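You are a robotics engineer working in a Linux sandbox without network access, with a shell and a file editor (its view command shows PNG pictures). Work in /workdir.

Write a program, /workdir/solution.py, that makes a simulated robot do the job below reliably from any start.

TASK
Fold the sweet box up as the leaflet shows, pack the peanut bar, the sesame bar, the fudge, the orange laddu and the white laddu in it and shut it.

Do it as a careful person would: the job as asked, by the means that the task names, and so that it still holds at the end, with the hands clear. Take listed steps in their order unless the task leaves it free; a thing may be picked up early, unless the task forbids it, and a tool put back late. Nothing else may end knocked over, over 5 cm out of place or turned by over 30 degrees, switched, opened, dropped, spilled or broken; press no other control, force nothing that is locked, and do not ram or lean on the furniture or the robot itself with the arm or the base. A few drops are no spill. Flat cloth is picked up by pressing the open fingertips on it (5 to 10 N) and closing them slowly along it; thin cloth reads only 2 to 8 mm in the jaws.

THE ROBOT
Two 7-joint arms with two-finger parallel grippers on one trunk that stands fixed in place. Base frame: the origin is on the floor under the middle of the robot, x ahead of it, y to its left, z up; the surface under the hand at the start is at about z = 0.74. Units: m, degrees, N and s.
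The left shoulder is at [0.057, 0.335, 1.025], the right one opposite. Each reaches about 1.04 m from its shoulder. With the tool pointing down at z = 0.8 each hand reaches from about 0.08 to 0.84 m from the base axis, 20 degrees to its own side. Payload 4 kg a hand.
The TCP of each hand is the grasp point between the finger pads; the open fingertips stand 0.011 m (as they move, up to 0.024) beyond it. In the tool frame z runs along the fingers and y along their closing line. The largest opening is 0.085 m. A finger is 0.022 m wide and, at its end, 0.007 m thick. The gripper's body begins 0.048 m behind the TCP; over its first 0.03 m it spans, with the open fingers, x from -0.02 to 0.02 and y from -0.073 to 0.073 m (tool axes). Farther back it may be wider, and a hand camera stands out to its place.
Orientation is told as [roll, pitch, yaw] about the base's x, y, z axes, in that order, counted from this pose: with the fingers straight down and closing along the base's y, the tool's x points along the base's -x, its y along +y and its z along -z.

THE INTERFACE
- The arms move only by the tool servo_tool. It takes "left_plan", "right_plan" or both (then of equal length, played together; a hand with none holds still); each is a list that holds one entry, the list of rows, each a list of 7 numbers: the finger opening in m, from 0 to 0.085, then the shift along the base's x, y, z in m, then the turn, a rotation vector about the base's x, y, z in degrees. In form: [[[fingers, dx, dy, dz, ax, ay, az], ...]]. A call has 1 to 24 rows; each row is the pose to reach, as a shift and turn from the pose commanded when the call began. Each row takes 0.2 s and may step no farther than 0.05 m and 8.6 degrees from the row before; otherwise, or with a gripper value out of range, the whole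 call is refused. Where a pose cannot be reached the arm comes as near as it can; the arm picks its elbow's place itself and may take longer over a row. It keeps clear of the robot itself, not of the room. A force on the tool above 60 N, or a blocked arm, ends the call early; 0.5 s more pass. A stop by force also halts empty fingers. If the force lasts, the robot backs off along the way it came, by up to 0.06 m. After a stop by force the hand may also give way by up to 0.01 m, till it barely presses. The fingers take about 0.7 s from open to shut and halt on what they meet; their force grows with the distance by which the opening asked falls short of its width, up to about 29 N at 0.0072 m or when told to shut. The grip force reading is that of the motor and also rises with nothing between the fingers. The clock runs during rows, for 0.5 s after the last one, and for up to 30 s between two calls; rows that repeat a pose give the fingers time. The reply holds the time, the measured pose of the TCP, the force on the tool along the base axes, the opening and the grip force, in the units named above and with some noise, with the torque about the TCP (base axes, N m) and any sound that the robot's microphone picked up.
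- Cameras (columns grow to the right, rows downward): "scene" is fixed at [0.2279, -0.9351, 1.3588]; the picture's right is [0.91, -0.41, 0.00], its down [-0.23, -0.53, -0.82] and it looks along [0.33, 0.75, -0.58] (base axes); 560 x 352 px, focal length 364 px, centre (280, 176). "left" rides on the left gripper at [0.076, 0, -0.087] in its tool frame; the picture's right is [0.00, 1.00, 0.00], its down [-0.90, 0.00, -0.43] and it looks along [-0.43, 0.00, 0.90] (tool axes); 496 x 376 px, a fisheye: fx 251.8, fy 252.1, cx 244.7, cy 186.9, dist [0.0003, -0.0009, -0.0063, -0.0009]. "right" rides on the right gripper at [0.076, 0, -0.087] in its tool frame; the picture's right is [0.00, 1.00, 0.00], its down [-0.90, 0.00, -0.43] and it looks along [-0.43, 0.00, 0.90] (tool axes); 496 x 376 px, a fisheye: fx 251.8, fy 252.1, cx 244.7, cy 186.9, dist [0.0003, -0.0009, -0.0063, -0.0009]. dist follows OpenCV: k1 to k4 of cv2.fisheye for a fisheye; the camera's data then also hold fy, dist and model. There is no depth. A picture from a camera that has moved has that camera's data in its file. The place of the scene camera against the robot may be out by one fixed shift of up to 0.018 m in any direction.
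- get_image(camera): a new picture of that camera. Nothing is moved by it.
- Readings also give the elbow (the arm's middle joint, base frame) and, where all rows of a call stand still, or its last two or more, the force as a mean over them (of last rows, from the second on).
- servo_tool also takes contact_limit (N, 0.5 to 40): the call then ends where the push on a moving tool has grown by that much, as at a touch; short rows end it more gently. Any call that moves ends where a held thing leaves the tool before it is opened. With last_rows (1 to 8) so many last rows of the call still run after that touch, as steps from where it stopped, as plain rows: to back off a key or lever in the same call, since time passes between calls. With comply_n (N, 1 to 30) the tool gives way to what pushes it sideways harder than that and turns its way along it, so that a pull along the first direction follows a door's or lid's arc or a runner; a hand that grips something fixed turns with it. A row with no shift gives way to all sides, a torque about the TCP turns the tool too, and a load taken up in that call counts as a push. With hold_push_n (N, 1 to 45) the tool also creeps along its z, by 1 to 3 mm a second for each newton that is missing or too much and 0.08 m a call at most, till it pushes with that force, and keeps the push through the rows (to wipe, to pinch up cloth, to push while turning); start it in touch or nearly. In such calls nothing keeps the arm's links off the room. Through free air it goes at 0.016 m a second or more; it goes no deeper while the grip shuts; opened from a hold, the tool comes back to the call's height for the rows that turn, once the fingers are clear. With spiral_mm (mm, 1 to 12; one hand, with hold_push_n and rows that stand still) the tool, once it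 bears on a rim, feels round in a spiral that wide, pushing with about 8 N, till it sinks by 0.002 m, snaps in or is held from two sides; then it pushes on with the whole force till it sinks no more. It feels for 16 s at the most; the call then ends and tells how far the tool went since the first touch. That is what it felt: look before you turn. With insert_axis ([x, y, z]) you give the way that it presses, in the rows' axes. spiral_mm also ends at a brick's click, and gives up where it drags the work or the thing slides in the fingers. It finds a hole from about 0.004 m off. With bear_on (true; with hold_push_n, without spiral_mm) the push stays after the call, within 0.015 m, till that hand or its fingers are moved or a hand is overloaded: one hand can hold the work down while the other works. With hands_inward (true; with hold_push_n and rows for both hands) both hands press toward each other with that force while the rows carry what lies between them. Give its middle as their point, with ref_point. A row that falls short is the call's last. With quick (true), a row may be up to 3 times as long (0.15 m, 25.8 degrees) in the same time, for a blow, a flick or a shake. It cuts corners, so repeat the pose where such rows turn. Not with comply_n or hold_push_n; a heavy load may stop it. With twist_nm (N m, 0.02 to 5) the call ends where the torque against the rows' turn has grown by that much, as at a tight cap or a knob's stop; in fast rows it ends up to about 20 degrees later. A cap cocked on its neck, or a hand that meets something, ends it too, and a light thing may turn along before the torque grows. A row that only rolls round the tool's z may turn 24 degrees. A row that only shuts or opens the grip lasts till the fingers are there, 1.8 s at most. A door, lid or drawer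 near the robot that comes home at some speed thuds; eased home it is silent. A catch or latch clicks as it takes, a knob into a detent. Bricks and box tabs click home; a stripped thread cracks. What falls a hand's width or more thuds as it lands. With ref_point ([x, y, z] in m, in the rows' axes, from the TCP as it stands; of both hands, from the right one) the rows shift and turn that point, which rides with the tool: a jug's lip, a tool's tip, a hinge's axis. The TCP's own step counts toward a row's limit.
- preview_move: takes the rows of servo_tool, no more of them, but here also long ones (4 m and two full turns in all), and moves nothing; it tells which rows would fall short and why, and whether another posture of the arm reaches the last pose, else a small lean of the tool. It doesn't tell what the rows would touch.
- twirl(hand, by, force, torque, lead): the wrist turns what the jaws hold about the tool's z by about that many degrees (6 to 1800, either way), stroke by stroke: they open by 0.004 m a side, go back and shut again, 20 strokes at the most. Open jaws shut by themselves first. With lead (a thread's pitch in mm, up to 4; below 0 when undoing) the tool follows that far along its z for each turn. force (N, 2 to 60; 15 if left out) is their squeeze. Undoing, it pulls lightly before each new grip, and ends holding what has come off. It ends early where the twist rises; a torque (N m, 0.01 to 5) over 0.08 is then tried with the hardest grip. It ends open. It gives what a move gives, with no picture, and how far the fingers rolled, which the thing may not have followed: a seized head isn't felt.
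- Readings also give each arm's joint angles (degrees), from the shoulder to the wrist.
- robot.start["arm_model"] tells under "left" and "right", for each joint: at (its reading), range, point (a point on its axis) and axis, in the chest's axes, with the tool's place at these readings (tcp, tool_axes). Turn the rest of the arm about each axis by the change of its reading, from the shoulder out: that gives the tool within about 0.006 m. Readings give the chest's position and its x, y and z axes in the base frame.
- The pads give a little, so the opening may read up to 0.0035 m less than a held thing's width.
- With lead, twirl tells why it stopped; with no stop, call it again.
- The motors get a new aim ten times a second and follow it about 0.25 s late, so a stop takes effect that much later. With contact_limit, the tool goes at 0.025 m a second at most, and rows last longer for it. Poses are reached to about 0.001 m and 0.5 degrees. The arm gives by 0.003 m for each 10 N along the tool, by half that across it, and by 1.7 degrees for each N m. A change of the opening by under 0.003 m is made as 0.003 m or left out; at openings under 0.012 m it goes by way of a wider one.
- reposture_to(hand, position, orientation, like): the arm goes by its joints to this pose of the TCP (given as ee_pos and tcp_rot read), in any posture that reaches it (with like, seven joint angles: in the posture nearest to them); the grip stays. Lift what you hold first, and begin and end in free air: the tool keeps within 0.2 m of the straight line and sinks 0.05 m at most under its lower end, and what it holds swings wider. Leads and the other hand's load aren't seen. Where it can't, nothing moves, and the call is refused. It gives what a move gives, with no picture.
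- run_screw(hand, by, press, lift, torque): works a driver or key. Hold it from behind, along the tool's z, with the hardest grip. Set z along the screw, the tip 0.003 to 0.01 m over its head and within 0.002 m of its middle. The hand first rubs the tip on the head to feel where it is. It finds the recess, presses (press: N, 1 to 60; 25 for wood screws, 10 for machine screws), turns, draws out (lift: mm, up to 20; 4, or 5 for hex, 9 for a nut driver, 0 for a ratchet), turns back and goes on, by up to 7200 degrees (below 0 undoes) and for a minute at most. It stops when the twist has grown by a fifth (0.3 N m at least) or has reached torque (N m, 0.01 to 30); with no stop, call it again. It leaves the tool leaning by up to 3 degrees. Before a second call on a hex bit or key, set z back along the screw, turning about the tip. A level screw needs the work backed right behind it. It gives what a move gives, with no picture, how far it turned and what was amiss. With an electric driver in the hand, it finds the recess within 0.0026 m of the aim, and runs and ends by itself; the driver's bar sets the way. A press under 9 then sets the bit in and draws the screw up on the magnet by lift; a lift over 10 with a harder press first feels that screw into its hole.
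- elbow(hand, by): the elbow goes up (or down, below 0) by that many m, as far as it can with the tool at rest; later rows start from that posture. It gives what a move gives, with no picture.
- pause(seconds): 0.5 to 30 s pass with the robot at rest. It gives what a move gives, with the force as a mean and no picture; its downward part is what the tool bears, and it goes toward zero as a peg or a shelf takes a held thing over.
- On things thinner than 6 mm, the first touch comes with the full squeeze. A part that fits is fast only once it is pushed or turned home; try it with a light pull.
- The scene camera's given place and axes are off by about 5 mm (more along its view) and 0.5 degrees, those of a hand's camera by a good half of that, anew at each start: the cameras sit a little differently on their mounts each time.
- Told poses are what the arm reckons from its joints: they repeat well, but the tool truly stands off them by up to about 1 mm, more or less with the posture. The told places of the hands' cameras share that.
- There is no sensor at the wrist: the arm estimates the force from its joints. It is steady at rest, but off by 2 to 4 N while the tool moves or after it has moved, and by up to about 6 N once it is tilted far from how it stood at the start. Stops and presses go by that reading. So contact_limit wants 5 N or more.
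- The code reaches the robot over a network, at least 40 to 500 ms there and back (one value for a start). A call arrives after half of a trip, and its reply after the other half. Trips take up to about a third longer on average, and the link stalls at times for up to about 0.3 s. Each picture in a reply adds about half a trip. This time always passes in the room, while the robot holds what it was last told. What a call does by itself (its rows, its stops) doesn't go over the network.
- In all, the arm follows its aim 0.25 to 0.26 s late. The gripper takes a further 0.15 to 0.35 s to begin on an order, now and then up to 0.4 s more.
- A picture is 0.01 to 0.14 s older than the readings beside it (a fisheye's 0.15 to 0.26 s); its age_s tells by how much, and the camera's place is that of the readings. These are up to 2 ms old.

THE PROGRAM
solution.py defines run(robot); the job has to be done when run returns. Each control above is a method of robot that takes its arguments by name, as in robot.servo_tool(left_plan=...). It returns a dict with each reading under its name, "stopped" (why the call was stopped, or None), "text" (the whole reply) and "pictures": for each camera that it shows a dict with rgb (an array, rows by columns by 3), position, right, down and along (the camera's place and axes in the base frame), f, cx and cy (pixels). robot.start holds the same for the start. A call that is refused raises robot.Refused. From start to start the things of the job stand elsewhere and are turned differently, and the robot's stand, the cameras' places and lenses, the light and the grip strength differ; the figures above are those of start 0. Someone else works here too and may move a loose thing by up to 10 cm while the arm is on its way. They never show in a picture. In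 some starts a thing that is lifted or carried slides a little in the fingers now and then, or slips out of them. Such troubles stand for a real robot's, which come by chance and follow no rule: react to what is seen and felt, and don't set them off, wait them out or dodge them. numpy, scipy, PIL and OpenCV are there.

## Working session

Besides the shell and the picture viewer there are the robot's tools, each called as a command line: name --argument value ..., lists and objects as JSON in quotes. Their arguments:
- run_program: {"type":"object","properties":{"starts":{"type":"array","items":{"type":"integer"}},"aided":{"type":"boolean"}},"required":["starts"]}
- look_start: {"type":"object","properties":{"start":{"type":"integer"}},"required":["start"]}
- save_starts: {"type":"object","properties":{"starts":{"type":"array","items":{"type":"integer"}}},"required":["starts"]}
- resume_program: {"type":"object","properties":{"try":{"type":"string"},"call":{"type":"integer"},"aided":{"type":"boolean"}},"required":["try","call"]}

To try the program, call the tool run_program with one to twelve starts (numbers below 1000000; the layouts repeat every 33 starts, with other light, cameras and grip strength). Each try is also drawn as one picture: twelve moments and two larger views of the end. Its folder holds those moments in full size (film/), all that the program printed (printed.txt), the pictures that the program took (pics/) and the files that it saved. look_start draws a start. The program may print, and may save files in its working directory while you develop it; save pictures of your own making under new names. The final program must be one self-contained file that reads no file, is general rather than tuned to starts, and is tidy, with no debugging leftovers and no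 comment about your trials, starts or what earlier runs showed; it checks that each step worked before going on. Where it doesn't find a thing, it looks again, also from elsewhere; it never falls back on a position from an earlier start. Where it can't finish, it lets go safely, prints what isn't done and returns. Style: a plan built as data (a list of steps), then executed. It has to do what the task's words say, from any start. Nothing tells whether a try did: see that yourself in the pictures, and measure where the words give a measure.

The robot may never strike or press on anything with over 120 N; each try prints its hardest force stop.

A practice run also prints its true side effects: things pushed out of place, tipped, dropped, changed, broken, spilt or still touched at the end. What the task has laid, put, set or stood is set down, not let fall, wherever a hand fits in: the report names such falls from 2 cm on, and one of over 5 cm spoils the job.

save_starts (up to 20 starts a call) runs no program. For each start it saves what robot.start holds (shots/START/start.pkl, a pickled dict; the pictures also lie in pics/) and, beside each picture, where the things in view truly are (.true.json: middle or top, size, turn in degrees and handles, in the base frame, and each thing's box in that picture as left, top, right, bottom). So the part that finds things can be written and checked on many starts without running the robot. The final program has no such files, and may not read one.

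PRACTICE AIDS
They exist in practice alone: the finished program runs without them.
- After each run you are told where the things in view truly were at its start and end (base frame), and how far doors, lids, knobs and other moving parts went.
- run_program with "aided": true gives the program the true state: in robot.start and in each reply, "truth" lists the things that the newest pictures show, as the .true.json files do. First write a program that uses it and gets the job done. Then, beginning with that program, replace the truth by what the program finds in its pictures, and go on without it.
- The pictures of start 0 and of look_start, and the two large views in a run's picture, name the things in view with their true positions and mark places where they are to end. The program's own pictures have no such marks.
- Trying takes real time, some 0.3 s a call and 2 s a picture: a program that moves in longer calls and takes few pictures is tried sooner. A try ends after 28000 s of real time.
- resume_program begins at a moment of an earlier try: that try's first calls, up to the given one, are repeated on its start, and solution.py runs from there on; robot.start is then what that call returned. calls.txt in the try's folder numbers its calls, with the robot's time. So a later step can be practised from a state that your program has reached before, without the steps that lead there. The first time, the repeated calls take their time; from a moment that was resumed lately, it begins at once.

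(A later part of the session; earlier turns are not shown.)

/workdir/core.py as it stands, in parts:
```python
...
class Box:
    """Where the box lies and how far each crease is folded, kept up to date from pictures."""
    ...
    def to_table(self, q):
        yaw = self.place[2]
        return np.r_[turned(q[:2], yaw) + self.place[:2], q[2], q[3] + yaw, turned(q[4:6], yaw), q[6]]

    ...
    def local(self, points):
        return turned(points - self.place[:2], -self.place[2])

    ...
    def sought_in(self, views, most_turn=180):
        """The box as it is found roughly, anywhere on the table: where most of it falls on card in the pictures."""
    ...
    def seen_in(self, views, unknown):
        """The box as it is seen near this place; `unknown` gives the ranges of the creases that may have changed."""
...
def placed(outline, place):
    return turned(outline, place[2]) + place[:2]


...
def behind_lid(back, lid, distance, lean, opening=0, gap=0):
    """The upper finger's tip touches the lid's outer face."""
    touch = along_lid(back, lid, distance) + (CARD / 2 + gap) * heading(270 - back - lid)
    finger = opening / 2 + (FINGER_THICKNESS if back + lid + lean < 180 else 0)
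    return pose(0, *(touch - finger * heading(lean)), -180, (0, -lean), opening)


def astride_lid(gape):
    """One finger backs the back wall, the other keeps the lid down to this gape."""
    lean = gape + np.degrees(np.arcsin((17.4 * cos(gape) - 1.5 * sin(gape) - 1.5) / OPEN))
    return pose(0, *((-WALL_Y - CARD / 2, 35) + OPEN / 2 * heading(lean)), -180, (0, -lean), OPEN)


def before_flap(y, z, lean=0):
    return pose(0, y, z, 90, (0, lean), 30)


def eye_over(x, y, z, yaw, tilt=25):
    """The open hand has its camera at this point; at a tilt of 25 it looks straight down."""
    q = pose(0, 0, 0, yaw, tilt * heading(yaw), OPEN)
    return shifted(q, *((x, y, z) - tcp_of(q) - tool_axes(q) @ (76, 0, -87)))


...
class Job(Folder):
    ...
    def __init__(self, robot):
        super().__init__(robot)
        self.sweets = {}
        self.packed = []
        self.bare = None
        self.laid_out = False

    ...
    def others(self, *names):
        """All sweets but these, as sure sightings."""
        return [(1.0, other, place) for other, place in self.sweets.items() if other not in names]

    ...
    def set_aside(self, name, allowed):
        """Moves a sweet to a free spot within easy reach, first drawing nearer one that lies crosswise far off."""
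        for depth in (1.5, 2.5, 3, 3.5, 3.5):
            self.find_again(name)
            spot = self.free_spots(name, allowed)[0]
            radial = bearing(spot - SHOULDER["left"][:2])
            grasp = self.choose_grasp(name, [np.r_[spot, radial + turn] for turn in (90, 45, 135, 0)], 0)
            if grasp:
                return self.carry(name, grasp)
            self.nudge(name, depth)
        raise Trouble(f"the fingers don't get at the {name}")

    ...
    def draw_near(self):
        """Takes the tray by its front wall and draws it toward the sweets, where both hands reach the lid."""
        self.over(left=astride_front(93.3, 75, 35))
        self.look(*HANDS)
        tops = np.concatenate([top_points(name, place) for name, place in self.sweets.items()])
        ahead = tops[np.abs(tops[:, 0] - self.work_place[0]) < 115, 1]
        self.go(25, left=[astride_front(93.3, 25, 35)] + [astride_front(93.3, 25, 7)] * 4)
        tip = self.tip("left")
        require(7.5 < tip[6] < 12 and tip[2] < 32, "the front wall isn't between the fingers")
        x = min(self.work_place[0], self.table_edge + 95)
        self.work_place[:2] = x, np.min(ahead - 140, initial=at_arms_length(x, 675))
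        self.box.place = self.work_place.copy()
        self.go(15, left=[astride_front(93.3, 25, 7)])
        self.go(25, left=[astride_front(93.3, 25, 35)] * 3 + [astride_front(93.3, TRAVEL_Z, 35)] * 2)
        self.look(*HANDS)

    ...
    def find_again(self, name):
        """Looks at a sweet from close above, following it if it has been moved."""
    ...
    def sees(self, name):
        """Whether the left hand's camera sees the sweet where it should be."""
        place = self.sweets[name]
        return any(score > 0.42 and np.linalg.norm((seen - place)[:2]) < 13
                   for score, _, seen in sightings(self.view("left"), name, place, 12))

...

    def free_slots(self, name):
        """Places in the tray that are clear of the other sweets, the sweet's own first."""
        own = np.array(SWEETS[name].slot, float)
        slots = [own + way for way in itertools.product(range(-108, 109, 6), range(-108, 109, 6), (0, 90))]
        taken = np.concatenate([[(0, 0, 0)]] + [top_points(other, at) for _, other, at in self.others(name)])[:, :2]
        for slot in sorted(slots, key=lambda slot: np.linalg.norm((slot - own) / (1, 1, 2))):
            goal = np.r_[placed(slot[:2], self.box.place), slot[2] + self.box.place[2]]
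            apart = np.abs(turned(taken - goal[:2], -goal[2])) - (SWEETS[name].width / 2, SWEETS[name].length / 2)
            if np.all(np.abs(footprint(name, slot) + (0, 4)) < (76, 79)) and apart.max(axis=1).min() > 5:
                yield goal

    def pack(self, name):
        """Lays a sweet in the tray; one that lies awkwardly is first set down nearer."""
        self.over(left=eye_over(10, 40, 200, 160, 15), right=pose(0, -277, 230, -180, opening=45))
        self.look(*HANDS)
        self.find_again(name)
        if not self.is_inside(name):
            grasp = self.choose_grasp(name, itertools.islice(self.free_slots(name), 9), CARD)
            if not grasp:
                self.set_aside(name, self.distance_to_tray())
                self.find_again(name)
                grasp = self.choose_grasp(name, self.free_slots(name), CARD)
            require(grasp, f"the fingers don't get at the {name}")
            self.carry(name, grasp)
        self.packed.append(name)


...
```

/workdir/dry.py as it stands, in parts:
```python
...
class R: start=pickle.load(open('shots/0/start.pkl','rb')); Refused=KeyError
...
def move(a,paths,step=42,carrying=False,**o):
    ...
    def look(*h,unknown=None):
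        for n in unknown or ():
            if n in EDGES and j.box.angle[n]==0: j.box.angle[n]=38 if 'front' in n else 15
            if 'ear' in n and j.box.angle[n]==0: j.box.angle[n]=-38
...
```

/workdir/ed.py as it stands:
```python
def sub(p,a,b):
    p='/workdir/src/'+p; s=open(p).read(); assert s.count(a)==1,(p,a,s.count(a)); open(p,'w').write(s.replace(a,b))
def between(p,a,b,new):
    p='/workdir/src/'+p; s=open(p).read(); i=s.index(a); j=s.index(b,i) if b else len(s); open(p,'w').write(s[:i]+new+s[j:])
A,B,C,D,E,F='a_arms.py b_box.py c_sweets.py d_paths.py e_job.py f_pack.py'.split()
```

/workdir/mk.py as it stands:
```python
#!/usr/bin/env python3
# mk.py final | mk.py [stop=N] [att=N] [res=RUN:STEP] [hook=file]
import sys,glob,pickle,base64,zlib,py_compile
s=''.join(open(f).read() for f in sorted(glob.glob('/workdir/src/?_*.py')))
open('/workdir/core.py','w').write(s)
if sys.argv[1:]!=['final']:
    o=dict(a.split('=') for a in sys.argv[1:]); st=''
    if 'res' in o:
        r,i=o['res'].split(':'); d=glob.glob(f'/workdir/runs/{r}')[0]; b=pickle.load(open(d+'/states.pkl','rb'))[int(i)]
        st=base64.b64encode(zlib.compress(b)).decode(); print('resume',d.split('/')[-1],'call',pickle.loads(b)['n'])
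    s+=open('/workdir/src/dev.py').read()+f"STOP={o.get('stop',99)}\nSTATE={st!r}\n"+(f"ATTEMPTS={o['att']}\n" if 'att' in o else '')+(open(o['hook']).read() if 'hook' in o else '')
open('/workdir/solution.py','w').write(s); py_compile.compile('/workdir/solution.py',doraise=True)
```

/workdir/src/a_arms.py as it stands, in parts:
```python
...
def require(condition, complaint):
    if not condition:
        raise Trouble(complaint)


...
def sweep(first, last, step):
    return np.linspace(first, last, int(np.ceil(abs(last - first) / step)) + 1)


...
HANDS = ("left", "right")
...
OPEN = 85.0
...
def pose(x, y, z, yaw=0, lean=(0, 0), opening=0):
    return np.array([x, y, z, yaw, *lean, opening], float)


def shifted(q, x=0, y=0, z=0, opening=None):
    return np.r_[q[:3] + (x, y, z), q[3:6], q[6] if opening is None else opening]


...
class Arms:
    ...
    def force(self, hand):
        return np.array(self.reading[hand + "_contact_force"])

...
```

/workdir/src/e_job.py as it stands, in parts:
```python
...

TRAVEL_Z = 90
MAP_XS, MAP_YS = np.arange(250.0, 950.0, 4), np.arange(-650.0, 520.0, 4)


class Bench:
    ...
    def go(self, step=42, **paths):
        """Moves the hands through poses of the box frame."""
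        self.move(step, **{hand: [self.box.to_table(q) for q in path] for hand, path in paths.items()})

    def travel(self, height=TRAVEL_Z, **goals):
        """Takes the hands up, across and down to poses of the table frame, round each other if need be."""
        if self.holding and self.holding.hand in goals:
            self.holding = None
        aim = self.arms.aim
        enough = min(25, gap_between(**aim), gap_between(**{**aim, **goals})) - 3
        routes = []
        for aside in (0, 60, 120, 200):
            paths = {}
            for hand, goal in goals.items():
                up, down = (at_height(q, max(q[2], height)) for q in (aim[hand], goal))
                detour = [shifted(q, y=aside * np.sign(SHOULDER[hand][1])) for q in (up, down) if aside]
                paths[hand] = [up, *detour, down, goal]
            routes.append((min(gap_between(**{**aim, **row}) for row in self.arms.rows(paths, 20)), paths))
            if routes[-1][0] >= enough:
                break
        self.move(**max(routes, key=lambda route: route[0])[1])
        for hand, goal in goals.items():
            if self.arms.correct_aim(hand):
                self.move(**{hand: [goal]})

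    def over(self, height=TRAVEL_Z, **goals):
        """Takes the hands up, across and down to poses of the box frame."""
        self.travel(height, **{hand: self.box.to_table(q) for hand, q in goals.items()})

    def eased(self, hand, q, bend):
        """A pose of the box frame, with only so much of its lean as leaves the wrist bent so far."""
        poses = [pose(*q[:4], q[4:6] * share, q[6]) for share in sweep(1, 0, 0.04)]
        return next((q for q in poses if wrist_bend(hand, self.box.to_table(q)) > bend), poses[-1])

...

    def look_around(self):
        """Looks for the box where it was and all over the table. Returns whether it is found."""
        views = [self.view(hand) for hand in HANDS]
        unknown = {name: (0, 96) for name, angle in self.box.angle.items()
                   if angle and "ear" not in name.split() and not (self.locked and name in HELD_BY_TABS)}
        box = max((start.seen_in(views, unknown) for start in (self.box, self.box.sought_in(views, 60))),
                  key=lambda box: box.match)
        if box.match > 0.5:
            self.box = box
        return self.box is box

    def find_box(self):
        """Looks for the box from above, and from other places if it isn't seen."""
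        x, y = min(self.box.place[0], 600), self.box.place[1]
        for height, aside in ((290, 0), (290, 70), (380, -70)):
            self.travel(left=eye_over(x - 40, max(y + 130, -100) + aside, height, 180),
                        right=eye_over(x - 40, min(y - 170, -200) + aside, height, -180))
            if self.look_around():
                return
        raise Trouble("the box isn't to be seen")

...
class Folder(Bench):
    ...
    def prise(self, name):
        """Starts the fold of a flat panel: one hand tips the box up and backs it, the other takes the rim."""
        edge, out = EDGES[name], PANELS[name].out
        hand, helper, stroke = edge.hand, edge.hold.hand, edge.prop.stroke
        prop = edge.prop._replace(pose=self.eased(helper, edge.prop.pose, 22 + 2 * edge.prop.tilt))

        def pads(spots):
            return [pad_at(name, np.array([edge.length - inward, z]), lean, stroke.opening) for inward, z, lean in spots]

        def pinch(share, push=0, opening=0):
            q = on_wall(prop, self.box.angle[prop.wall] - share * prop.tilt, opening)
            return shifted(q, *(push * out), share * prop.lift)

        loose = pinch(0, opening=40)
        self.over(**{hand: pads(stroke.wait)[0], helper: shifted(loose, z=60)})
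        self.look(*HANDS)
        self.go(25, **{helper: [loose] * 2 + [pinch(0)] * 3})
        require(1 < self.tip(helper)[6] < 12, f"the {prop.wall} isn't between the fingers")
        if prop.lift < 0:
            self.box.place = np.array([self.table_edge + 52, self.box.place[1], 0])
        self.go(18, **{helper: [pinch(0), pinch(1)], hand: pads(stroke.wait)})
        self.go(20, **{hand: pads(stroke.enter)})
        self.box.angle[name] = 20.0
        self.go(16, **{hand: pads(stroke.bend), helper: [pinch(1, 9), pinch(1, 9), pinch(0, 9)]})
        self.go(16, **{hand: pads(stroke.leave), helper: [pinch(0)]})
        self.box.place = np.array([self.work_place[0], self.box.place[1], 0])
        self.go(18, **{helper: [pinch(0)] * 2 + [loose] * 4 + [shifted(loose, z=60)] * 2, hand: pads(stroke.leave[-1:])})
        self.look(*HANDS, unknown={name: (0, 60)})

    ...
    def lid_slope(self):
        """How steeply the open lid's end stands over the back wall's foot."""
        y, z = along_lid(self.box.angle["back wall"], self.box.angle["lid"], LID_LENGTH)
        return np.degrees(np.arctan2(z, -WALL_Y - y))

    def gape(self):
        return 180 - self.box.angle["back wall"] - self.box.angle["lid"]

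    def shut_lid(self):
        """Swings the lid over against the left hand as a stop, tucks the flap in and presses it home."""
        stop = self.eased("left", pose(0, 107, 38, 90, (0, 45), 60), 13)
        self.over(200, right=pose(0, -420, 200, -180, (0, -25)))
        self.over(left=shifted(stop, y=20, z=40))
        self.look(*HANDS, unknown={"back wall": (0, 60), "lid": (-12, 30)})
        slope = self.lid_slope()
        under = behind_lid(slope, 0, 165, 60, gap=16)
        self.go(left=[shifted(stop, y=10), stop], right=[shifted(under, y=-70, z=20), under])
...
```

```bash
cd /workdir && cat src/c_sweets.py
```

```text
# -------------------------------------------------------------- the sweets

# A sweet's place is (x, y, yaw); its width lies along the yaw. `slot` is its place in the box.
Sweet = namedtuple("Sweet", "shape width length height colour slot")
SWEETS = {
    "peanut bar": Sweet("bar", 40, 90, 20, (220, 151, 99), (30, -36, 0)),
    "sesame bar": Sweet("bar", 40, 90, 20, (245, 212, 167), (-30, -36, 0)),
    "fudge": Sweet("square", 44, 44, 22, (170, 198, 105), (0, 48, 0)),
    "orange laddu": Sweet("ball", 41, 41, 33, (243, 157, 58), (-54, 43, 90)),
    "white laddu": Sweet("ball", 41, 41, 33, (242, 218, 200), (54, 43, 90)),
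}
SYMMETRY = {"bar": 180, "square": 90, "ball": 15}
LABEL, LETTERING, STRIPE, CUP = (225, 220, 215), (185, 175, 168), (200, 75, 70), (60, 30, 25)
SWEET_LEVEL, BLUR = 20.0, 2.2
LEAST_LIKENESS, TINT_SPREAD = 0.76, 0.06

# The jaws are asked for so much less than a sweet's width, in turn, until they bear on it. Fudge dents easily.
SQUEEZES = {"bar": (1.0, 1.1, 1.2, 1.3, 1.5, 1.9, 2.3, 2.7, 3.1, 3.5, 4.0),
            "square": (1.0, 1.0, 1.1, 1.2, 1.3, 1.5, 1.8, 2.2, 2.6, 3.0, 3.5),
            "ball": (1.4, 1.6, 1.9, 2.3, 2.8, 3.3, 3.8, 4.4, 5.0)}

Grasp = namedtuple("Grasp", "pick put goal")


def rectangle(width, length):
    return np.array([(1, 1), (-1, 1), (-1, -1), (1, -1)]) * (width / 2, length / 2)


def circle(radius):
    return radius * heading(np.arange(0, 360, 15)).T


def placed(outline, place):
    return turned(outline, place[2]) + place[:2]


def footprint(name, place):
    sweet = SWEETS[name]
    outline = circle(sweet.width / 2) if sweet.shape == "ball" else rectangle(sweet.width, sweet.length)
    return placed(outline, place)


def top_points(name, place):
    """Points all over the sweet's top."""
    rim = footprint(name, place)
    rim = np.concatenate([np.linspace(a, b, int(np.linalg.norm(b - a) / 5) + 1, endpoint=False)
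                          for a, b in zip(rim, np.roll(rim, -1, 0))])
    points = np.concatenate([place[:2] + (rim - place[:2]) * share for share in (1, 0.75, 0.5, 0.25)])
    return np.c_[points, np.full(len(points), SWEETS[name].height)]


def layers(sweet):
    """The sweet as a stack of flat shapes: height, outline and colour."""
    colour = np.array(sweet.colour, float)
    if sweet.shape == "ball":
        cup = [(z, circle(15 + z / 3), CUP) for z in sweep(0, 16, 2)]
        return cup + [(18 + 15 * sin(a), circle(19 * cos(a)), colour * (0.75 + 0.25 * sin(a)))
                      for a in sweep(0, 80, 10)]
    parts = [(rectangle(sweet.width, sweet.length), colour)]
    if sweet.shape == "bar":
        parts.append((rectangle(sweet.width, 38), np.array(LABEL)))
    stack = [(z, outline, 0.75 * tint) for z in sweep(0, sweet.height, 2) for outline, tint in parts]
    if sweet.shape == "bar":
        parts += [(rectangle(sweet.width, 4) + (0, y), STRIPE) for y in (-17, 17)]
        parts.append((rectangle(33, 15), LETTERING))
    else:
        parts.append((circle(14), 0.75 * colour + 0.25 * np.array(LABEL)))
    return stack + [(sweet.height, outline, tint) for outline, tint in parts]


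def likeness(top_view, cell, sweet, yaw, eye, ground):
    """How well each spot of a view from above matches the sweet as it looks from `eye`."""
    half = int((np.hypot(sweet.width, sweet.length) / 2 + 16) / cell)
    paint = np.full((2 * half + 1, 2 * half + 1, 4), (*ground, 0), np.uint8)
    for z, outline, colour in layers(sweet):
        seen = eye[:2] + (turned(outline, yaw) - eye[:2]) * (eye[2] - SWEET_LEVEL) / (eye[2] - z)
        corners = np.int32(16 * (seen[:, ::-1] / cell + half))
        cv2.fillConvexPoly(paint, corners, (*map(float, colour), 1), shift=4)
    mask = cv2.dilate(paint[..., 3], disc(round(7 / cell))).astype(np.float32)
    mask /= mask.sum()
    pattern = cv2.GaussianBlur(paint[..., :3].astype(np.float32), (0, 0), BLUR / cell)
    pattern -= np.einsum("ij,ijk->k", mask, pattern)
    power = np.einsum("ij,ijk->", mask, pattern ** 2)
    shared = sum(cv2.filter2D(top_view[..., k], -1, pattern[..., k] * mask) for k in range(3))
    variance = cv2.filter2D((top_view ** 2).sum(2), -1, mask) - (cv2.filter2D(top_view, -1, mask) ** 2).sum(2)
    return shared / np.sqrt(power * np.maximum(variance, 0.35 * power))


def from_above(view, xs, ys, cell):
    """The view laid out flat, and the colour of the ground; wide stretches of plain card are given that colour."""
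    pixels = view.project(grid(xs, ys, SWEET_LEVEL))
    flat, wood, card = sample(view.rgb, pixels), sample(view.wood, pixels) > 0.5, sample(view.card, pixels) > 0.5
    ground = np.median(np.vstack([flat[wood if 2.5 * wood.sum() > card.sum() else card], WOOD]), axis=0).clip(0, 255)
    if card.any():
        hue = cv2.GaussianBlur(flat[..., 1] / (flat[..., 0] + 1), (0, 0), 1 / cell)
        plain = (card & (np.abs(hue - np.median(hue[card])) < 0.04)).astype(np.uint8)
        _, patches = cv2.connectedComponents(cv2.morphologyEx(plain, cv2.MORPH_OPEN, disc(round(3 / cell))))
        wide = (patches > 0) & (np.bincount(patches.ravel())[patches] * cell ** 2 > 2000)
        flat[cv2.dilate(wide.astype(np.uint8), disc(round(2 / cell))) > 0] = ground
    return cv2.GaussianBlur(flat, (0, 0), BLUR / cell), ground


def best_matches(view, sweet, centre, radius, cell, yaws, eye, count=1):
    """The places within `radius` of `centre` that look most like the sweet, with their likeness."""
    steps = np.arange(-radius - 66, radius + 66 + cell, cell)
    xs, ys = centre[0] + steps, centre[1] + steps
    top_view, ground = from_above(view, xs, ys, cell)
    scores = np.array([likeness(top_view, cell, sweet, yaw, eye, ground) for yaw in yaws])
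    inside = np.abs(steps) <= radius
    best, matches = scores.max(0) * np.outer(inside, inside), []
    for _ in range(count):
        row, column = np.unravel_index(np.argmax(best), best.shape)
        yaw = yaws[np.argmax(scores[:, row, column])]
        matches.append((best[row, column], np.array([xs[row], ys[column], yaw])))
        best[np.hypot(xs[:, None] - xs[row], ys - ys[column]) < 30] = 0
    return matches


def tint_error(view, sweet, place):
    """How far the colour seen at both ends of a sweet's top is from its own."""
    ends = [(x, side * (sweet.length / 2 - inward)) for x in (-6, 0, 6) for side in (-1, 1) for inward in (6, 9, 12)]
    points = np.c_[placed(ends, place), np.full(len(ends), SWEET_LEVEL)]
    colour = np.median(sample(view.rgb, view.project(points)[None])[0], axis=0) + 1
    return np.linalg.norm(colour / colour.sum() - np.divide(sweet.colour, sum(sweet.colour)))


def sightings(view, name, centre, radius):
    """Likely places of one sweet in one picture, as (likeness, name, place)."""
    sweet = SWEETS[name]
    ball = sweet.shape == "ball"
    yaws = [0] if ball else np.arange(0, SYMMETRY[sweet.shape], 12)
    found = []
    for rough, place in best_matches(view, sweet, centre, radius, 3, yaws, np.array([0, 0, 1e4]), 3):
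        if rough > 0.35:
            yaws = [0] if ball else place[2] + sweep(-12, 12, 2)
            score, place = best_matches(view, sweet, place, 14, 1, yaws, view.at - (*place[:2], 0))[0]
            found.append((score - 2 * max(tint_error(view, sweet, place) - TINT_SPREAD, 0), name, place))
    return found


def sort_out(found):
    """Shares the places out among the sweets so that their likenesses add up to the most."""

    def apart(a, b):
        return np.linalg.norm((a[2] - b[2])[:2]) > 36

    choices = {name: [] for name in SWEETS}
    for seen in sorted(found, key=lambda seen: -seen[0]):
        if seen[0] > LEAST_LIKENESS and all(apart(seen, better) for better in choices[seen[1]]):
            choices[seen[1]].append(seen)
    sets = (list(filter(None, picks)) for picks in itertools.product(*(own[:3] + [None] for own in choices.values())))
    best = max((picks for picks in sets if all(itertools.starmap(apart, itertools.combinations(picks, 2)))),
               key=lambda picks: sum(seen[0] for seen in picks))
    return {name: place for _, name, place in best}
```

```bash
cd /workdir && ./st 064_start25 22 | cut -c1-170; ./st 064_start8 22 | cut -c1-170 | head -24
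```

```text
== 22 shut the lid (call 377, t 612)
378 shut_lid:3 R0,-420,200
379 shut_lid:4 L0,128,79
V381 0.91 at [572.8 -99.6 -0.4] err [ 2. -0.7 -0.3]
382 shut_lid:8 L0,107,38 R0,-298,84 fr(-3 3 2)
383 shut_lid:9 fl(-3 2 2) R0,-32,168 fr(-3 0 3) *l29
384 shut_lid:12 R0,-73,68 w85.0 g1 *bw90 *l45
V385 0.84 at [572.4 -98.4 -0.2] err [ 1.7 -0.7 0.1] bw=92/90 l=43/45
386 shut_lid:16 R0,-63,58 fr(-3 -2 3) *l67
387 shut_lid:17 L0,135,105 fr(-4 -1 2)
V388 0.70 at [570.4 -99.4 -0.2] err [-0.6 -1.7 0.4] l=65/67 nwi=78/87
389 shut_lid:20 L-1,91,75 fl(0 3 1) fr(-3 -2 2) *l69 *f104
390 shut_lid:21 L0,85,59 fl(-1 4 2) R0,-62,56 fr(0 -1 4) *bw86 *l76 *f110
391 shut_lid:22 fl(-1 5 -2) R0,-59,54 w85.0 g3 fr(-1 -1 9) *l81 *f114
392 shut_lid:23 L0,126,105 *l85 *f91 *nwi88
V393 0.70 at [570.6 -99.5 -0.1] err [-0.1 -1.9 0.2] l=82/85 f=96/91
394 shut_lid:27 L0,73,100 R0,-58,48 fr(-5 -1 3)
!G 395 gap -4
395 shut_lid:28 L0,74,52 fr(-3 0 0) *l93 *f86
396 shut_lid:30 L0,73,100 R0,-88,92
397 shut_lid:31 L-28,131,109 R-25,-190,118
V399 0.55 at [572.1 -98.6 -0.4] err [ 1.5 -1. -0.1] l=91/93 f=90/86 nwi=78/88
V399 0.84 at [569.7 -98.5 0. ] err [-0.9 -0.9 0.3] nwi=78/88
== 22 shut the lid (call 333, t 531)
334 shut_lid:3 R0,-420,200 fr(-2 -2 3)
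335 shut_lid:4 L0,127,80
V337 0.93 at [ 551.3 -130. -0.6] err [ 1.7 0.4 -0.4]
338 shut_lid:8 L0,107,38 R0,-302,75 fr(-3 -2 0)
339 shut_lid:9 R0,-31,169 fr(-1 -4 3) *l29
340 shut_lid:12 R1,-74,73 w85.0 g2 fr(-5 -5 12) *bw90 *l41
V341 0.89 at [ 550.4 -128.5 -0.5] err [0.4 0.1 0.1] bw=91/90 l=42/41
342 shut_lid:16 fl(1 5 2) R5,-73,82 w85.0 g3 fr(-10 -20 44) *nbe100 *fbe99 *box2,5,-0
343 shut_lid:17 L0,135,106 fr(-5 -14 42) *box3,10,1
V344 0.14 at [ 550.5 -127. -0.1] err [-2.5 -8.8 -0.1] l=48/41 f=15/45 nbe=86/101 fbe=87/100
V344 0.02 at [ 550.5 -128.6 -0.1] err [ -2.5 -10.4 -0.1] f=15/45 nbe=86/101 fbe=87/100
XX 344 shut the lid: the box isn't where it was
346 let_go:5 L0,135,177 R5,-111,136 fr(-4 -1 -1) *bw75 *l28 *nbe89 *nwi77 *fbe89
347 find_box:4 L-69,128,170 R-66,-170,169 fr(0 -3 0) *bw68
V349 0.44 at [ 554.1 -118. -0.2] err [ 1.1 -0.7 -0.2] bw=39/68 l=65/26 f=55/45 nbe=93/89 fbe=96
V349 0.48 at [ 553.5 -115. -0.2] err [ 0.5 2.3 -0.2] bw=40/68 l=62/26 f=64/45 nbe=87/89 fbe=87
V349 0.42 at [ 554.8 -117.8 -0.2] err [ 1.8 -0.4 -0.2] bw=39/68 l=65/26 f=64/45 nbe=96/89 fbe=93
V349 0.46 at [ 554.9 -114.7 -0.2] err [ 1.9 2.6 -0.2] bw=39/68 l=62/26 f=67/45 nbe=90/89 nwi=72/77 fbe=87
350 find_box:4 L-69,199,169 R-67,-101,169 *bw83
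V352 0.52 at [ 554.2 -117.7 -0.1] err [ 1.1 -0.4 -0.1] bw=57/83 l=65/29 f=35/45 fwi=95/89
V352 0.51 at [ 554. -117.7 -0.2] err [ 0.8 -0.4 -0.1] bw=57/83 l=66/29 f=38/45 nbe=81/89 nwi=77/77 fbe=75 fwi=95/89
V352 0.52 at [ 554.5 -117.7 -0.1] err [ 1.3 -0.4 -0.1] bw=57/83 l=65/29 f=38/45 fbe=84 fwi=95/89
V352 0.51 at [ 554.2 -117.7 -0.1] err [ 1. -0.4 -0.1] bw=57/83 l=65/29 fwi=95/89
```

```bash
cd /workdir && cat src/b_box.py
```

```text
# ------------------------------------------------------------- the cameras

WOOD = np.array([128.0, 88.0, 70.0], np.float32)
# A camera's errors: shift (3), turn (3), zoom in percent, and how far bright edges spread in pixels.
CAMERA_DOUBT = np.array([3.0, 3.0, 4.0, 0.4, 0.4, 0.4, 0.6, 0.5])


def sample(image, pixels, outside=0):
    pixels = np.asarray(pixels, np.float32)
    return cv2.remap(image, pixels[..., 0], pixels[..., 1], cv2.INTER_LINEAR, borderValue=outside)


def disc(radius):
    return cv2.getStructuringElement(cv2.MORPH_ELLIPSE, (2 * radius + 1,) * 2)


def grid(xs, ys, z):
    return np.stack(np.broadcast_arrays(xs[:, None], ys[None, :], float(z)), -1)


class View:
    """A picture of a hand's fisheye camera, its colours balanced on the table's wood."""

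    def __init__(self, hand, picture, gain, errors):
        self.hand = hand
        self.picture = picture
        self.correct(errors)
        self.rgb = picture["rgb"].astype(np.float32) * gain
        red, green, blue = cv2.split(cv2.GaussianBlur(self.rgb, (0, 0), 0.7))
        self.yellowness = green - blue
        self.card = ((green - blue > 0.33 * green + 8) & (green < 1.1 * red)).astype(np.float32)
        smooth = cv2.morphologyEx(self.yellowness, cv2.MORPH_CLOSE, disc(6))
        seam = (self.yellowness < 0.65 * smooth) * cv2.morphologyEx(self.card, cv2.MORPH_CLOSE, disc(6))
        self.cut = self.card + 8 * cv2.GaussianBlur(seam, (0, 0), 2.5)
        self.wood = ((red > 1.17 * green) & (red < 1.9 * green) & (blue > 0.62 * green)
                     & (red > 50) & (green < 165)).astype(np.float32)
        black = ((red < 1.3 * blue + 4) & (red < 75)).astype(np.uint8)
        black = cv2.dilate(cv2.morphologyEx(black, cv2.MORPH_OPEN, disc(3)), disc(4))
        self.clear = 1 - black.astype(np.float32)

    def correct(self, errors):
        picture = self.picture
        axes = np.array([picture["right"], picture["down"], picture["along"]])
        self.at = 1000 * np.array(picture["position"]) - TABLE_ORIGIN + errors[:3] @ axes
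        self.axes = rotation(errors[3:6]) @ axes
        self.focal = np.array([picture["f"], picture["fy"]]) * (1 + errors[6] / 100)
        self.centre = np.array([picture["cx"], picture["cy"]])
        self.spread = errors[7]

    def distortion(self, angle):
        return np.polyval([*self.picture["dist"][::-1], 1], angle ** 2)

    def project(self, points):
        seen = (points - self.at) @ self.axes.T
        aside = np.hypot(seen[..., 0], seen[..., 1]) + 1e-9
        angle = np.minimum(np.arctan2(aside, seen[..., 2]), 1.5)
        return seen[..., :2] * (angle * self.distortion(angle) / aside)[..., None] * self.focal + self.centre

    def rays(self, pixels):
        flat = (pixels - self.centre) / self.focal
        radius = np.linalg.norm(flat, axis=1) + 1e-9
        angle = radius
        for _ in range(4):
            angle = radius / self.distortion(np.minimum(angle, 1.5))
        return np.c_[flat * (np.sin(angle) / radius)[:, None], np.cos(angle)] @ self.axes


def colour_gain(hand, pictures):
    """The factors that give the table the same colour in every camera and light."""
    colours = []
    for picture in pictures:
        view = View(hand, picture, np.ones(3, np.float32), np.zeros(8))
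        pixels = view.project(grid(sweep(530, 760, 6), sweep(-650, 380, 6), 0))
        colours.append(sample(view.rgb, pixels)[np.linalg.norm(pixels - view.centre, axis=-1) < 220])
    colours = np.concatenate(colours)
    red, green, blue = colours.T
    wood = (red > 1.15 * green) & (red > 60) & (blue > 0.55 * green)
    require(wood.sum() > 100, "the table isn't in view")
    return WOOD / np.median(colours[wood], axis=0)


def card_evidence(views, points):
    """How much the views speak for card at these points (above 0) or against it."""
    votes, count = 0, 0
    for view in views:
        pixels = view.project(points)
        clear = sample(view.clear, pixels)
        votes, count = votes + clear * (2 * sample(view.card, pixels) - 1), count + clear
    return (votes + 0.4 * np.abs(votes)) / np.maximum(count, 1)


# ----------------------------------------------------------------- the box

CARD = 3.0
SIDE_X, EAR_Y, WALL_Y = 91.5, 93.3, 96.6
WALL_HEIGHT, LID_LENGTH, FLAP_LENGTH = 51.0, 183.0, 42.0

# A panel of the flat blank hangs on its parent by a crease through `hinge`, and lies toward `out`.
Panel = namedtuple("Panel", "parent hinge out outline")


def mirrored(outline, sx=-1, sy=1):
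    return [(sx * x, sy * y) for x, y in outline]


def symmetric(half):
    return half + mirrored(half)[::-1]


def make_panels():
    side = [(91.5, -93.3), (142.7, -93.3), (142.7, 93.3), (91.5, 93.3)]
    ear = [(94.5, 93.3), (140.5, 93.3), (140.5, 133), (130, 152.5), (94.5, 152.5)]
    wing = [(86.8, -155), (96, -158), (106, -166), (117, -181), (128, -201), (128, -307), (86.8, -323)]
    inner = [(89, 154.3), (86.5, 202.5), (67, 202.5), (64, 205.5), (35, 205.5), (32, 202.5)]
    panels = {
        "floor": (None, (0, 0), (1, 0), symmetric([(91.5, -96.6), (91.5, 96.6)])),
        "front wall": ("floor", (0, 96.6), (0, 1), symmetric([(92.5, 96.6), (92.5, 147.6)])),
        "wall top": ("front wall", (0, 147.6), (0, 1), symmetric([(89, 147.6), (89, 154.3)])),
        "inner wall": ("wall top", (0, 154.3), (0, 1), symmetric(inner)),
        "back wall": ("floor", (0, -96.6), (0, -1), symmetric([(90.5, -96.6), (90.5, -147.5)])),
        "lid": ("back wall", (0, -147.5), (0, -1), symmetric([(86.8, -147.5), (86.8, -330.5)])),
        "flap": ("lid", (0, -330.5), (0, -1), symmetric([(81, -330.5), (69, -372.5)])),
    }
    for end, sx in (("near", -1), ("far", 1)):
        panels[end + " side"] = ("floor", (sx * 91.5, 0), (sx, 0), mirrored(side, sx))
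        panels[end + " front ear"] = (end + " side", (0, 93.3), (0, 1), mirrored(ear, sx))
        panels[end + " back ear"] = (end + " side", (0, -93.3), (0, -1), mirrored(ear, sx, -1))
        panels[end + " wing"] = ("lid", (sx * 86.8, 0), (sx, 0), mirrored(wing, sx))
    return {name: Panel(parent, *(np.array(part, float) for part in parts))
            for name, (parent, *parts) in panels.items()}


PANELS = make_panels()
NAMES = list(PANELS)
CREASES = NAMES[1:]
HELD_BY_TABS = {"near side": 89.0, "far side": 89.0, "near front ear": 89.0, "far front ear": 89.0,
                "front wall": 89.0, "wall top": 85.0, "inner wall": 95.0}
NOTHING, CUT_EDGE = -1, -2
MAP_CORNER, MAP_SCALE = np.array([-150.0, -380.0]), 3


def make_panel_map():
    """A raster of the flat blank that holds each panel's number."""
    raster = np.full((300 * MAP_SCALE, 592 * MAP_SCALE), NOTHING, np.int16)
    for number, panel in enumerate(PANELS.values()):
        corners = (panel.outline - MAP_CORNER)[:, ::-1] * MAP_SCALE
        cv2.fillPoly(raster, [corners.astype(np.int32)], number)
    return raster


def make_rim():
    """Points along the panels' outlines: panel number, place and outward normal."""
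    rim = []
    for number, panel in enumerate(PANELS.values()):
        sense = np.sign(cv2.contourArea(panel.outline.astype(np.float32), True))
        for a, b in zip(panel.outline, np.roll(panel.outline, -1, 0)):
            length = np.linalg.norm(b - a)
            along = (b - a) / length
            if length > 9:
                rim += [(number, *(a + s * along), *turned(along, -90 * sense)) for s in sweep(4, length - 4, 6)]
    rim = np.array(rim)
    return rim[:, 0].astype(int), rim[:, 1:3], rim[:, 3:5]


PANEL_MAP = make_panel_map()
RIM_PANEL, RIM_POINT, RIM_NORMAL = make_rim()


def family(name):
    """A panel and all that hangs on it."""
    return [name] + [n for child in NAMES if PANELS[child].parent == name for n in family(child)]


class Box:
    """Where the box lies and how far each crease is folded, kept up to date from pictures."""

    def __init__(self, place=(0, 0, 0), angle=None):
        self.place = np.array(place, float)
        self.angle = dict(angle or dict.fromkeys(CREASES, 0.0))
        self.match = 0.0

    def to_table(self, q):
        yaw = self.place[2]
        return np.r_[turned(q[:2], yaw) + self.place[:2], q[2], q[3] + yaw, turned(q[4:6], yaw), q[6]]

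    def from_table(self, q):
        yaw = self.place[2]
        return np.r_[self.local(q[:2]), q[2], q[3] - yaw, turned(q[4:6], -yaw), q[6]]

    def local(self, points):
        return turned(points - self.place[:2], -self.place[2])

    def frames(self):
        """For each panel, the turn and shift that take the flat blank to the table frame."""
        turns, shifts = [rotation((0, 0, self.place[2]))], [np.r_[self.place[:2], 0]]
        for name in CREASES:
            parent, hinge, out, _ = PANELS[name]
            number = NAMES.index(parent)
            fold = rotation(np.array([out[1], -out[0], 0]) * self.angle[name])
            pivot = np.array([*hinge, CARD / 2])
            turns.append(turns[number] @ fold)
            shifts.append(turns[number] @ (pivot - fold @ pivot) + shifts[number])
        return np.array(turns), np.array(shifts)

    def folded(self, numbers, points):
        turns, shifts = self.frames()
        return np.einsum("nij,nj->ni", turns[numbers], points) + shifts[numbers]

    def corners(self, name):
        outline = PANELS[name].outline
        return self.folded([NAMES.index(name)] * len(outline), np.c_[outline, np.full(len(outline), CARD)])

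    def cast(self, view, rays, names=NAMES):
        """What each ray meets first (a panel's number, CUT_EDGE or NOTHING), and how far off."""
        met, depth = np.full(len(rays), NOTHING), np.full(len(rays), np.inf)
        turns, shifts = self.frames()
        for number in map(NAMES.index, names):
            eye, ways = (view.at - shifts[number]) @ turns[number], rays @ turns[number]
            near = CARD if eye[2] > CARD / 2 else 0
            for level, what in ((near, number), (CARD - near, CUT_EDGE)):
                far = (level - eye[2]) / (ways[:, 2] + 1e-12)
                cell = (eye[:2] + far[:, None] * ways[:, :2] - MAP_CORNER) * MAP_SCALE
                cell = np.clip(cell, 0, np.array(PANEL_MAP.shape) - 1).astype(int)
                hit = (PANEL_MAP[cell[:, 0], cell[:, 1]] == number) & (far > 0) & (far < depth)
                met[hit], depth[hit] = what, far[hit]
        return met, depth

    def sought_in(self, views, most_turn=180):
        """The box as it is found roughly, anywhere on the table: where most of it falls on card in the pictures."""
        cell, half = 6, 65
        xs, ys = np.arange(-60, 1250, cell), np.arange(-950, 750, cell)
        spots = np.argwhere(PANEL_MAP[::12, ::12] >= 0) * 12
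        flat = np.c_[spots / MAP_SCALE + MAP_CORNER, np.zeros(len(spots))]
        points = Box(angle=self.angle).folded(PANEL_MAP[tuple(spots.T)], flat)
        levels = CARD + 16 * np.round(points[:, 2] / 16)
        evidence = {z: card_evidence(views, grid(xs, ys, z)) for z in set(levels)}
        found = []
        for yaw in self.place[2] + sweep(-most_turn, most_turn, 3):
            cells, scores = np.int32(np.round(turned(points[:, :2], yaw) / cell + half)), 0
            for z, layer in evidence.items():
                shape = np.zeros((2 * half + 1,) * 2, np.float32)
                np.add.at(shape, tuple(cells[levels == z].T), 1)
                scores += cv2.matchTemplate(layer, shape, cv2.TM_CCORR)
            _, score, _, (column, row) = cv2.minMaxLoc(scores)
            found.append((score, xs[row + half], ys[column + half], yaw))
        return Box(max(found)[1:], self.angle)

    def seen_in(self, views, unknown):
        """The box as it is seen near this place; `unknown` gives the ranges of the creases that may have changed."""
        box = Box(self.place, self.angle)
        for reaches_mm in ((20, 8), (35, 20, 12, 8)):
            box.fit(views, reaches_mm, {})
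            for name, (low, high) in unknown.items():
                box.scan(views, name, low, high)
            box.fit(views, (5, 3), {name: 2.0 for name in CREASES if box.angle[name]})
            if box.match > 0.6:
                break
        return box

    def scan(self, views, name, low, high):
        """Sets one crease to the angle at which the box looks most like the pictures."""
        moving, angles = family(name), sweep(low, high, 3)
        swept = []
        for self.angle[name] in angles[::3]:
            swept += [self.corners(n) for n in moving]
        scores = np.zeros(len(angles))
        for view in views:
            area = np.zeros(view.clear.shape, np.uint8)
            cv2.fillConvexPoly(area, cv2.convexHull(np.int32(view.project(np.concatenate(swept)))), 1)
            rows, columns = np.nonzero(cv2.dilate(area, disc(6)) * view.clear)
            every = len(rows) // 6000 + 1
            rows, columns = rows[::every], columns[::every]
            rays, votes = view.rays(np.c_[columns, rows]), 2 * view.card[rows, columns] - 1
            rest, rest_depth = self.cast(view, rays, [n for n in NAMES if n not in moving])
            for k, self.angle[name] in enumerate(angles):
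                met, depth = self.cast(view, rays, moving)
                met = np.where(depth < rest_depth, met, rest)
                scores[k] += every * (votes[met >= 0].sum() + view.cut[rows, columns][met == CUT_EDGE].sum())
        self.angle[name] = angles[np.argmax(scores)]

    def match_edges(self, view, reach):
        """Pairs the rim points in sight with yellow edges at most `reach` off; also counts the former."""
        turns, shifts = self.frames()
        above = np.einsum("ni,ni->n", view.at - shifts, turns[:, :, 2]) > CARD / 2
        flat = np.c_[RIM_POINT, CARD * above[RIM_PANEL]]
        points = self.folded(RIM_PANEL, flat)
        pixels = view.project(points)
        along, outward = (view.project(self.folded(RIM_PANEL, flat + np.c_[way, np.zeros(len(way))])) - pixels
                          for way in (turned(RIM_NORMAL, 90), RIM_NORMAL))
        normals = turned(along, 90) / (np.linalg.norm(along, axis=1, keepdims=True) + 1e-9)
        normals *= np.sign(np.sum(normals * outward, axis=1, keepdims=True))
        keep = sample(view.clear, pixels[None])[0] > 0.99
        for offset in (-3, 1.5, 3.5):
            met, _ = self.cast(view, view.rays(pixels + offset * normals))
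            keep &= met == RIM_PANEL if offset < 0 else met < 0
        keep[0] |= not keep.any()
        numbers, flat, pixels, normals = RIM_PANEL[keep], flat[keep], pixels[keep], normals[keep]
        scale = view.focal[0] / np.linalg.norm(points[keep] - view.at, axis=1)
        limit = np.clip(reach * scale, 2, 60)[:, None]
        offsets = np.arange(-int(limit.max()) - 4, int(limit.max()) + 5)
        lines = pixels[:, None] + offsets[None, :, None] * normals[:, None]
        profile, card = sample(view.yellowness, lines), sample(view.card, lines)
        inner, outer = np.roll(profile, 3, 1), np.roll(profile, -3, 1)
        drop = np.roll(profile, 1, 1) - np.roll(profile, -1, 1)
        before, after = np.roll(drop, 1, 1), np.roll(drop, -1, 1)
        edge = ((drop >= before) & (drop > after) & (drop > 0.2 * inner) & (outer < 0.55 * inner)
                & (np.roll(card, 3, 1) > 0.5) & (sample(view.clear, lines) > 0.99) & (np.abs(offsets) <= limit))
        best = np.arange(len(edge)), np.argmin(np.where(edge, np.abs(offsets), 999), axis=1)
        fine = (after - before)[best] / (2 * np.maximum((2 * drop - before - after)[best], 1e-6))
        seen = pixels + (offsets[best[1]] + fine)[:, None] * normals
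        return [part[edge[best]] for part in (numbers, flat, seen, normals, scale)], len(numbers)

    def fit(self, views, reaches_mm, doubt, errors=None):
        """Fits the place, the creases in `doubt` and, if given, the cameras' errors to the edges seen.

        `match` then tells what share of the rim points in sight lie on an edge.
        """
        hands = list(errors or ())
        prior = np.r_[self.place, [self.angle[name] for name in doubt], np.zeros(8 * len(hands))]
        spread = np.r_[30, 30, 10, list(doubt.values()), np.tile(CAMERA_DOUBT, len(hands))]

        def misses(x):
            values = prior + x * spread
            self.place = values[:3]
            self.angle.update(zip(doubt, values[3:]))
            if errors:
                errors.update(zip(hands, values[3 + len(doubt):].reshape(-1, 8)))
                for view in views:
                    view.correct(errors[view.hand])
            turns, shifts = self.frames()
            parts = []
            for view, (numbers, flat, seen, normals, scale) in zip(views, matches):
                pixels = view.project(np.einsum("nij,nj->ni", turns[numbers], flat) + shifts[numbers])
                parts.append((np.sum((pixels - seen) * normals, axis=1) + view.spread) / np.hypot(0.4, 0.4 * scale))
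            return np.concatenate(parts)

        def costs(x, slack):
            miss = misses(x) / slack
            return np.r_[np.sign(miss) * np.sqrt(np.log1p(miss ** 2)), 2 * x]

        x = np.zeros(len(prior))
        for reach in reaches_mm:
            matches, counts = zip(*(self.match_edges(view, reach) for view in views))
            x = least_squares(costs, x, args=(max(1, reach / 2),), max_nfev=6, ftol=1e-3).x
            good = np.sum(np.abs(misses(x)) < 2.5)
        self.match = good / max(sum(counts), 90)
```

```bash
cd /workdir && python3 - <<'E'
from ed import *
between(E,'    def shut_lid(self):',None,'''    def swing_lid(self):
        """Swings the open lid over, until the right hand holds it astride with the back wall."""
        slope = self.lid_slope()
        under = behind_lid(slope, 0, 165, 60, gap=16)
        self.go(right=[shifted(under, y=-70, z=20), under])
        self.box.angle.update({"back wall": 90.0, "lid": 43.0})
        rising = [behind_lid(a, 0, np.interp(a, (40, 90), (165, 140)), np.interp(a, (40, 90), (60, 55)),
                             gap=np.interp(a, (slope, slope + 20), (10, 0))) for a in sweep(slope, 90, 6)]
        self.go(25, right=rising + [behind_lid(90, a, 140, 55) for a in (8, 16, 24, 30)])
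        self.go(12, right=[behind_lid(90, 30 + 10 * k, 140 - 55 * k, 55, min(1, 1.5 * k) * OPEN)
                           for k in sweep(0.1, 1, 0.1)] + [astride_lid(45)] * 2)
        self.look("left")
        require(self.feel_along("right", [astride_lid(gape) for gape in sweep(45, 24, 5)], 18),
                "a wing has caught on the tray")

    def tuck_flap(self):
        """Bends the flap in with the left fingers as a fence while the lid comes down. Returns whether it is inside."""
        self.go(10, right=[astride_lid(24)])
        self.go(left=[pose(0, 160, 70, 90, (0, 40), 40), before_flap(160, 105), before_flap(135, 105)])
        self.box.angle.update({"back wall": 90.0, "lid": 65.0})
        self.look("left", unknown={"lid": (45, 90), "flap": (15, 90)})
        self.go(8, left=[before_flap(116, 103), before_flap(103, 88), before_flap(91, 74, 5)])
        self.go(6, left=[before_flap(84, 58.5, 12)], right=[astride_lid(19)])
        self.go(6, right=[astride_lid(gape) for gape in (15, 12, 9)])
        self.go(10, left=[before_flap(115, 59, 12), before_flap(125, 105), before_flap(125, 105)])
        self.box.angle.update({"lid": 82.0, "flap": 95.0})
        self.look("left", unknown={"lid": (60, 93), "flap": (15, 99)})
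        return self.box.angle["flap"] > 75 and self.gape() < 13

    def shut_lid(self):
        """Brings the lid over against the left hand as a stop, tucks the flap in and presses it home."""
        stop = self.eased("left", pose(0, 107, 38, 90, (0, 45), 60), 13)
        self.over(200, left=shifted(stop, y=40, z=120), right=pose(0, -420, 200, -180, (0, -25)))
        self.go(left=[shifted(stop, y=25, z=40)])
        self.look(*HANDS)
        self.go(left=[shifted(stop, y=10), stop])
        if self.gape() > 45:
            self.swing_lid()
        else:
            self.go(25, right=[shifted(astride_lid(45), y=-50, z=45), astride_lid(45)])
        require(any(self.tuck_flap() for _ in range(3)), "the flap isn't inside")
        self.go(left=[before_flap(72, 100)], right=[astride_lid(7)])
        require(self.feel_along("left", [before_flap(72, 51)], 14), "the lid doesn't go down")
        self.go(20, left=[before_flap(72, 100)], right=[shifted(astride_lid(7), y=-30, z=45)])
        self.over(left=eye_over(0, 130, 250, 180), right=eye_over(30, -190, 250, -180, 12))
        self.box.angle.update({"lid": 90.0, "flap": 90.0})
        self.look(*HANDS, unknown={"lid": (45, 93)})
        require(self.gape() < 4, "the lid has come up again")


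''')
sub(E,'''    def travel(self, height''','''    def feel_along(self, hand, path, limit):
        """Moves a hand slowly through poses of the box frame. Returns whether it met no such force."""
        return not self.arms.move({hand: [self.box.to_table(q) for q in path]}, 10, contact_limit=limit)

    def travel(self, height''')
between(E,'        box = max((start.seen_in','        if box.match > 0.5:','''        guesses = [Box(self.box.place, {**self.box.angle, **lid}) for lid in [{}] + LID_RESTS * self.is_shutting()]
        starts = guesses + [guess.sought_in(views, 60) for guess in guesses]
        box = max((start.seen_in(views, unknown) for start in starts), key=lambda box: box.match)
''')
between(E,'        for height, aside in ((290','            if self.look_around():','''        more = 130 * self.is_shutting()
        for height, aside in ((290, 0), (290, 70), (370, -70)):
            self.travel(TRAVEL_Z + 1.5 * more,
                        left=eye_over(x - 40, max(y + 130, -100) + aside, height + more, 180),
                        right=eye_over(x - 40, min(y - 170, -200) + aside, height + more, -180))
''')
sub(E,'''    def look_around(self):''','''    def is_shutting(self):
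        return self.box.angle["back wall"] > 35

    def look_around(self):''')
sub(E,'''TRAVEL_Z = 90
''','''TRAVEL_Z = 90
LID_RESTS = [{"back wall": 47.0, "lid": 15.0}, {"back wall": 87.0, "lid": 87.0}]
''')
sub(F,'self.packed = []','self.packed = {}')
sub(F,'for name, place in self.sweets.items()])\n        ahead','for _, name, place in self.others(*self.packed)]\n                              + [np.zeros((0, 3))])\n        ahead')
sub(F,'''        self.look(*HANDS)
        self.find_again(name)
''','''        self.look(*HANDS)
        self.sweets.update({other: self.in_tray(slot) for other, slot in self.packed.items()})
        self.find_again(name)
''')
sub(F,'        self.packed.append(name)','''        place = self.sweets[name]
        self.packed[name] = np.r_[self.box.local(place[:2]), place[2] - self.box.place[2]]''')
sub(F,'            goal = np.r_[placed(slot[:2], self.box.place), slot[2] + self.box.place[2]]','            goal = self.in_tray(slot)')
sub(F,'''    def free_slots(self''','''    def in_tray(self, slot):
        return np.r_[placed(slot[:2], self.box.place), slot[2] + self.box.place[2]]

    def free_slots(self''')
sub(F,'(1.5, 2.5, 3, 3.5, 3.5)','(2.5, 3.2, 3.8, 4.2, 4.5)')
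E
./mk.py && python3 dry.py 2>&1 | tail -30; cat dry.py | head -40
```

```text
time [387.9000000000001]
4  hold:7 Lcone=11
4  fold_up:12 Rcone=1
4  fold_up:13 Rcone=2
5  prise:20 Lcone=11
5  prise:23 Lcone=11
9  roll_over:13 Lmax=721
9  roll_in:9 Lmax=722
9  roll_in:19 Rcone=8
9  roll_in:21 Lmax=727
10  hold:7 Lmax=727
12  draw_near:2 Lmax=727
12  draw_near:7 Lmax=721
13  fold_up:12 Rcone=7
13  fold_up:13 Rcone=8
23  feel_along:2 gap=-4
23  shut_lid:14 gap=2
import core,sys,pickle,numpy as np
from core import *
core.require=lambda *a:None
class R: start=pickle.load(open('shots/0/start.pkl','rb')); Refused=KeyError
W={}
def cone(h,q):
    z=tool_axes(q)[:,2]; w=tcp_of(q)-310*z-SHOULDER[h]; d=np.linalg.norm(w)
    return np.degrees(np.arccos(z@w/d)-np.arccos(min(1,(314**2+d*d-421**2)/(628*d))))
def move(a,paths,step=42,carrying=False,**o):
    f=sys._getframe(1)
    while f.f_code.co_name in ('move','go','travel','over'): f=f.f_back
    k=(cur,(x,y) if len(sys.argv)>1 else '',f"{f.f_code.co_name}:{f.f_lineno-f.f_code.co_firstlineno}"); rows=a.rows(paths,step); T[0]+=len(rows)*.2+.9
    w=W.setdefault(k,dict(gap=99,Lmin=999,Lmax=0,Rmin=999,Rmax=0,Lcone=99,Rcone=99,Lturn=0,Rturn=0))
    for r in rows:
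        w['gap']=min(w['gap'],gap_between(**{**a.aim,**r}))
        for h,q in r.items():
            H=h[0].upper(); s=stretch(h,q); w[H+'min']=min(w[H+'min'],s); w[H+'max']=max(w[H+'max'],s); w[H+'cone']=min(w[H+'cone'],cone(h,q)); w[H+'turn']|=not wrist_turns(h,q)
    a.aim.update(rows[-1])
Arms.move=move
for x,y,ahead in eval(sys.argv[1]) if len(sys.argv)>1 else ((478,-200,40),(482,-240,-10),(530,-260,-10),(585,-200,40),(595,-215,-10)):
    j=Job(R); T=[0]; j.arms.measured=lambda h,o=None:j.arms.aim[h]; j.arms.force=lambda h:np.array([0,0,23.])
    def look(*h,unknown=None):
        for n in unknown or ():
            if n in EDGES and j.box.angle[n]==0: j.box.angle[n]=38 if 'front' in n else 15
            if 'ear' in n and j.box.angle[n]==0: j.box.angle[n]=-38
    j.look=look; j.box.place=np.array([x,y,0.]); j.work_place=j.box.place.copy(); j.table_edge=x-108; j.sweets={'fudge':np.array([x,ahead+22,0.])}; j.arms.clicks=2
    j.arms.aim={'left':j.box.to_table(pose(0,60,90,112,(-12,30))),'right':j.box.to_table(pose(0,-230,90,-225))}
    for i,s in list(enumerate(PLAN))[4:]:
        cur=i
        if 'pack' not in s.what and 'check' not in s.what: s.action(j,*s.arguments)
print('time',T)
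for k,w in W.items():
    bad={a:round(b) for a,b in w.items() if (a=='gap' and b<9) or ('min' in a and b<262) or ('max' in a and b>720) or ('turn' in a and b) or ('cone' in a and b<12)}
    if bad: print(*k,*[f'{a}={b}' for a,b in bad.items()])
```

```bash
cd /workdir && python3 - <<'E'
from ed import *
sub(E,'self.go(left=[before_flap(72, 100)], right','self.go(left=[before_flap(73, 100, 6)], right')
sub(E,'[before_flap(72, 51)]','[before_flap(73, 52, 6)]')
sub(E,'self.go(20, left=[before_flap(72, 100)]','self.go(20, left=[before_flap(73, 100, 6)]')
sub('dev.py',"('move','go','travel','over'): f=f.f_back","('move','go','travel','over','feel_along'): f=f.f_back")
E
./mk.py && python3 dry.py 2>&1 | tail -3
```

```text
13  fold_up:12 Rcone=7
13  fold_up:13 Rcone=8
23  feel_along:2 gap=9
```

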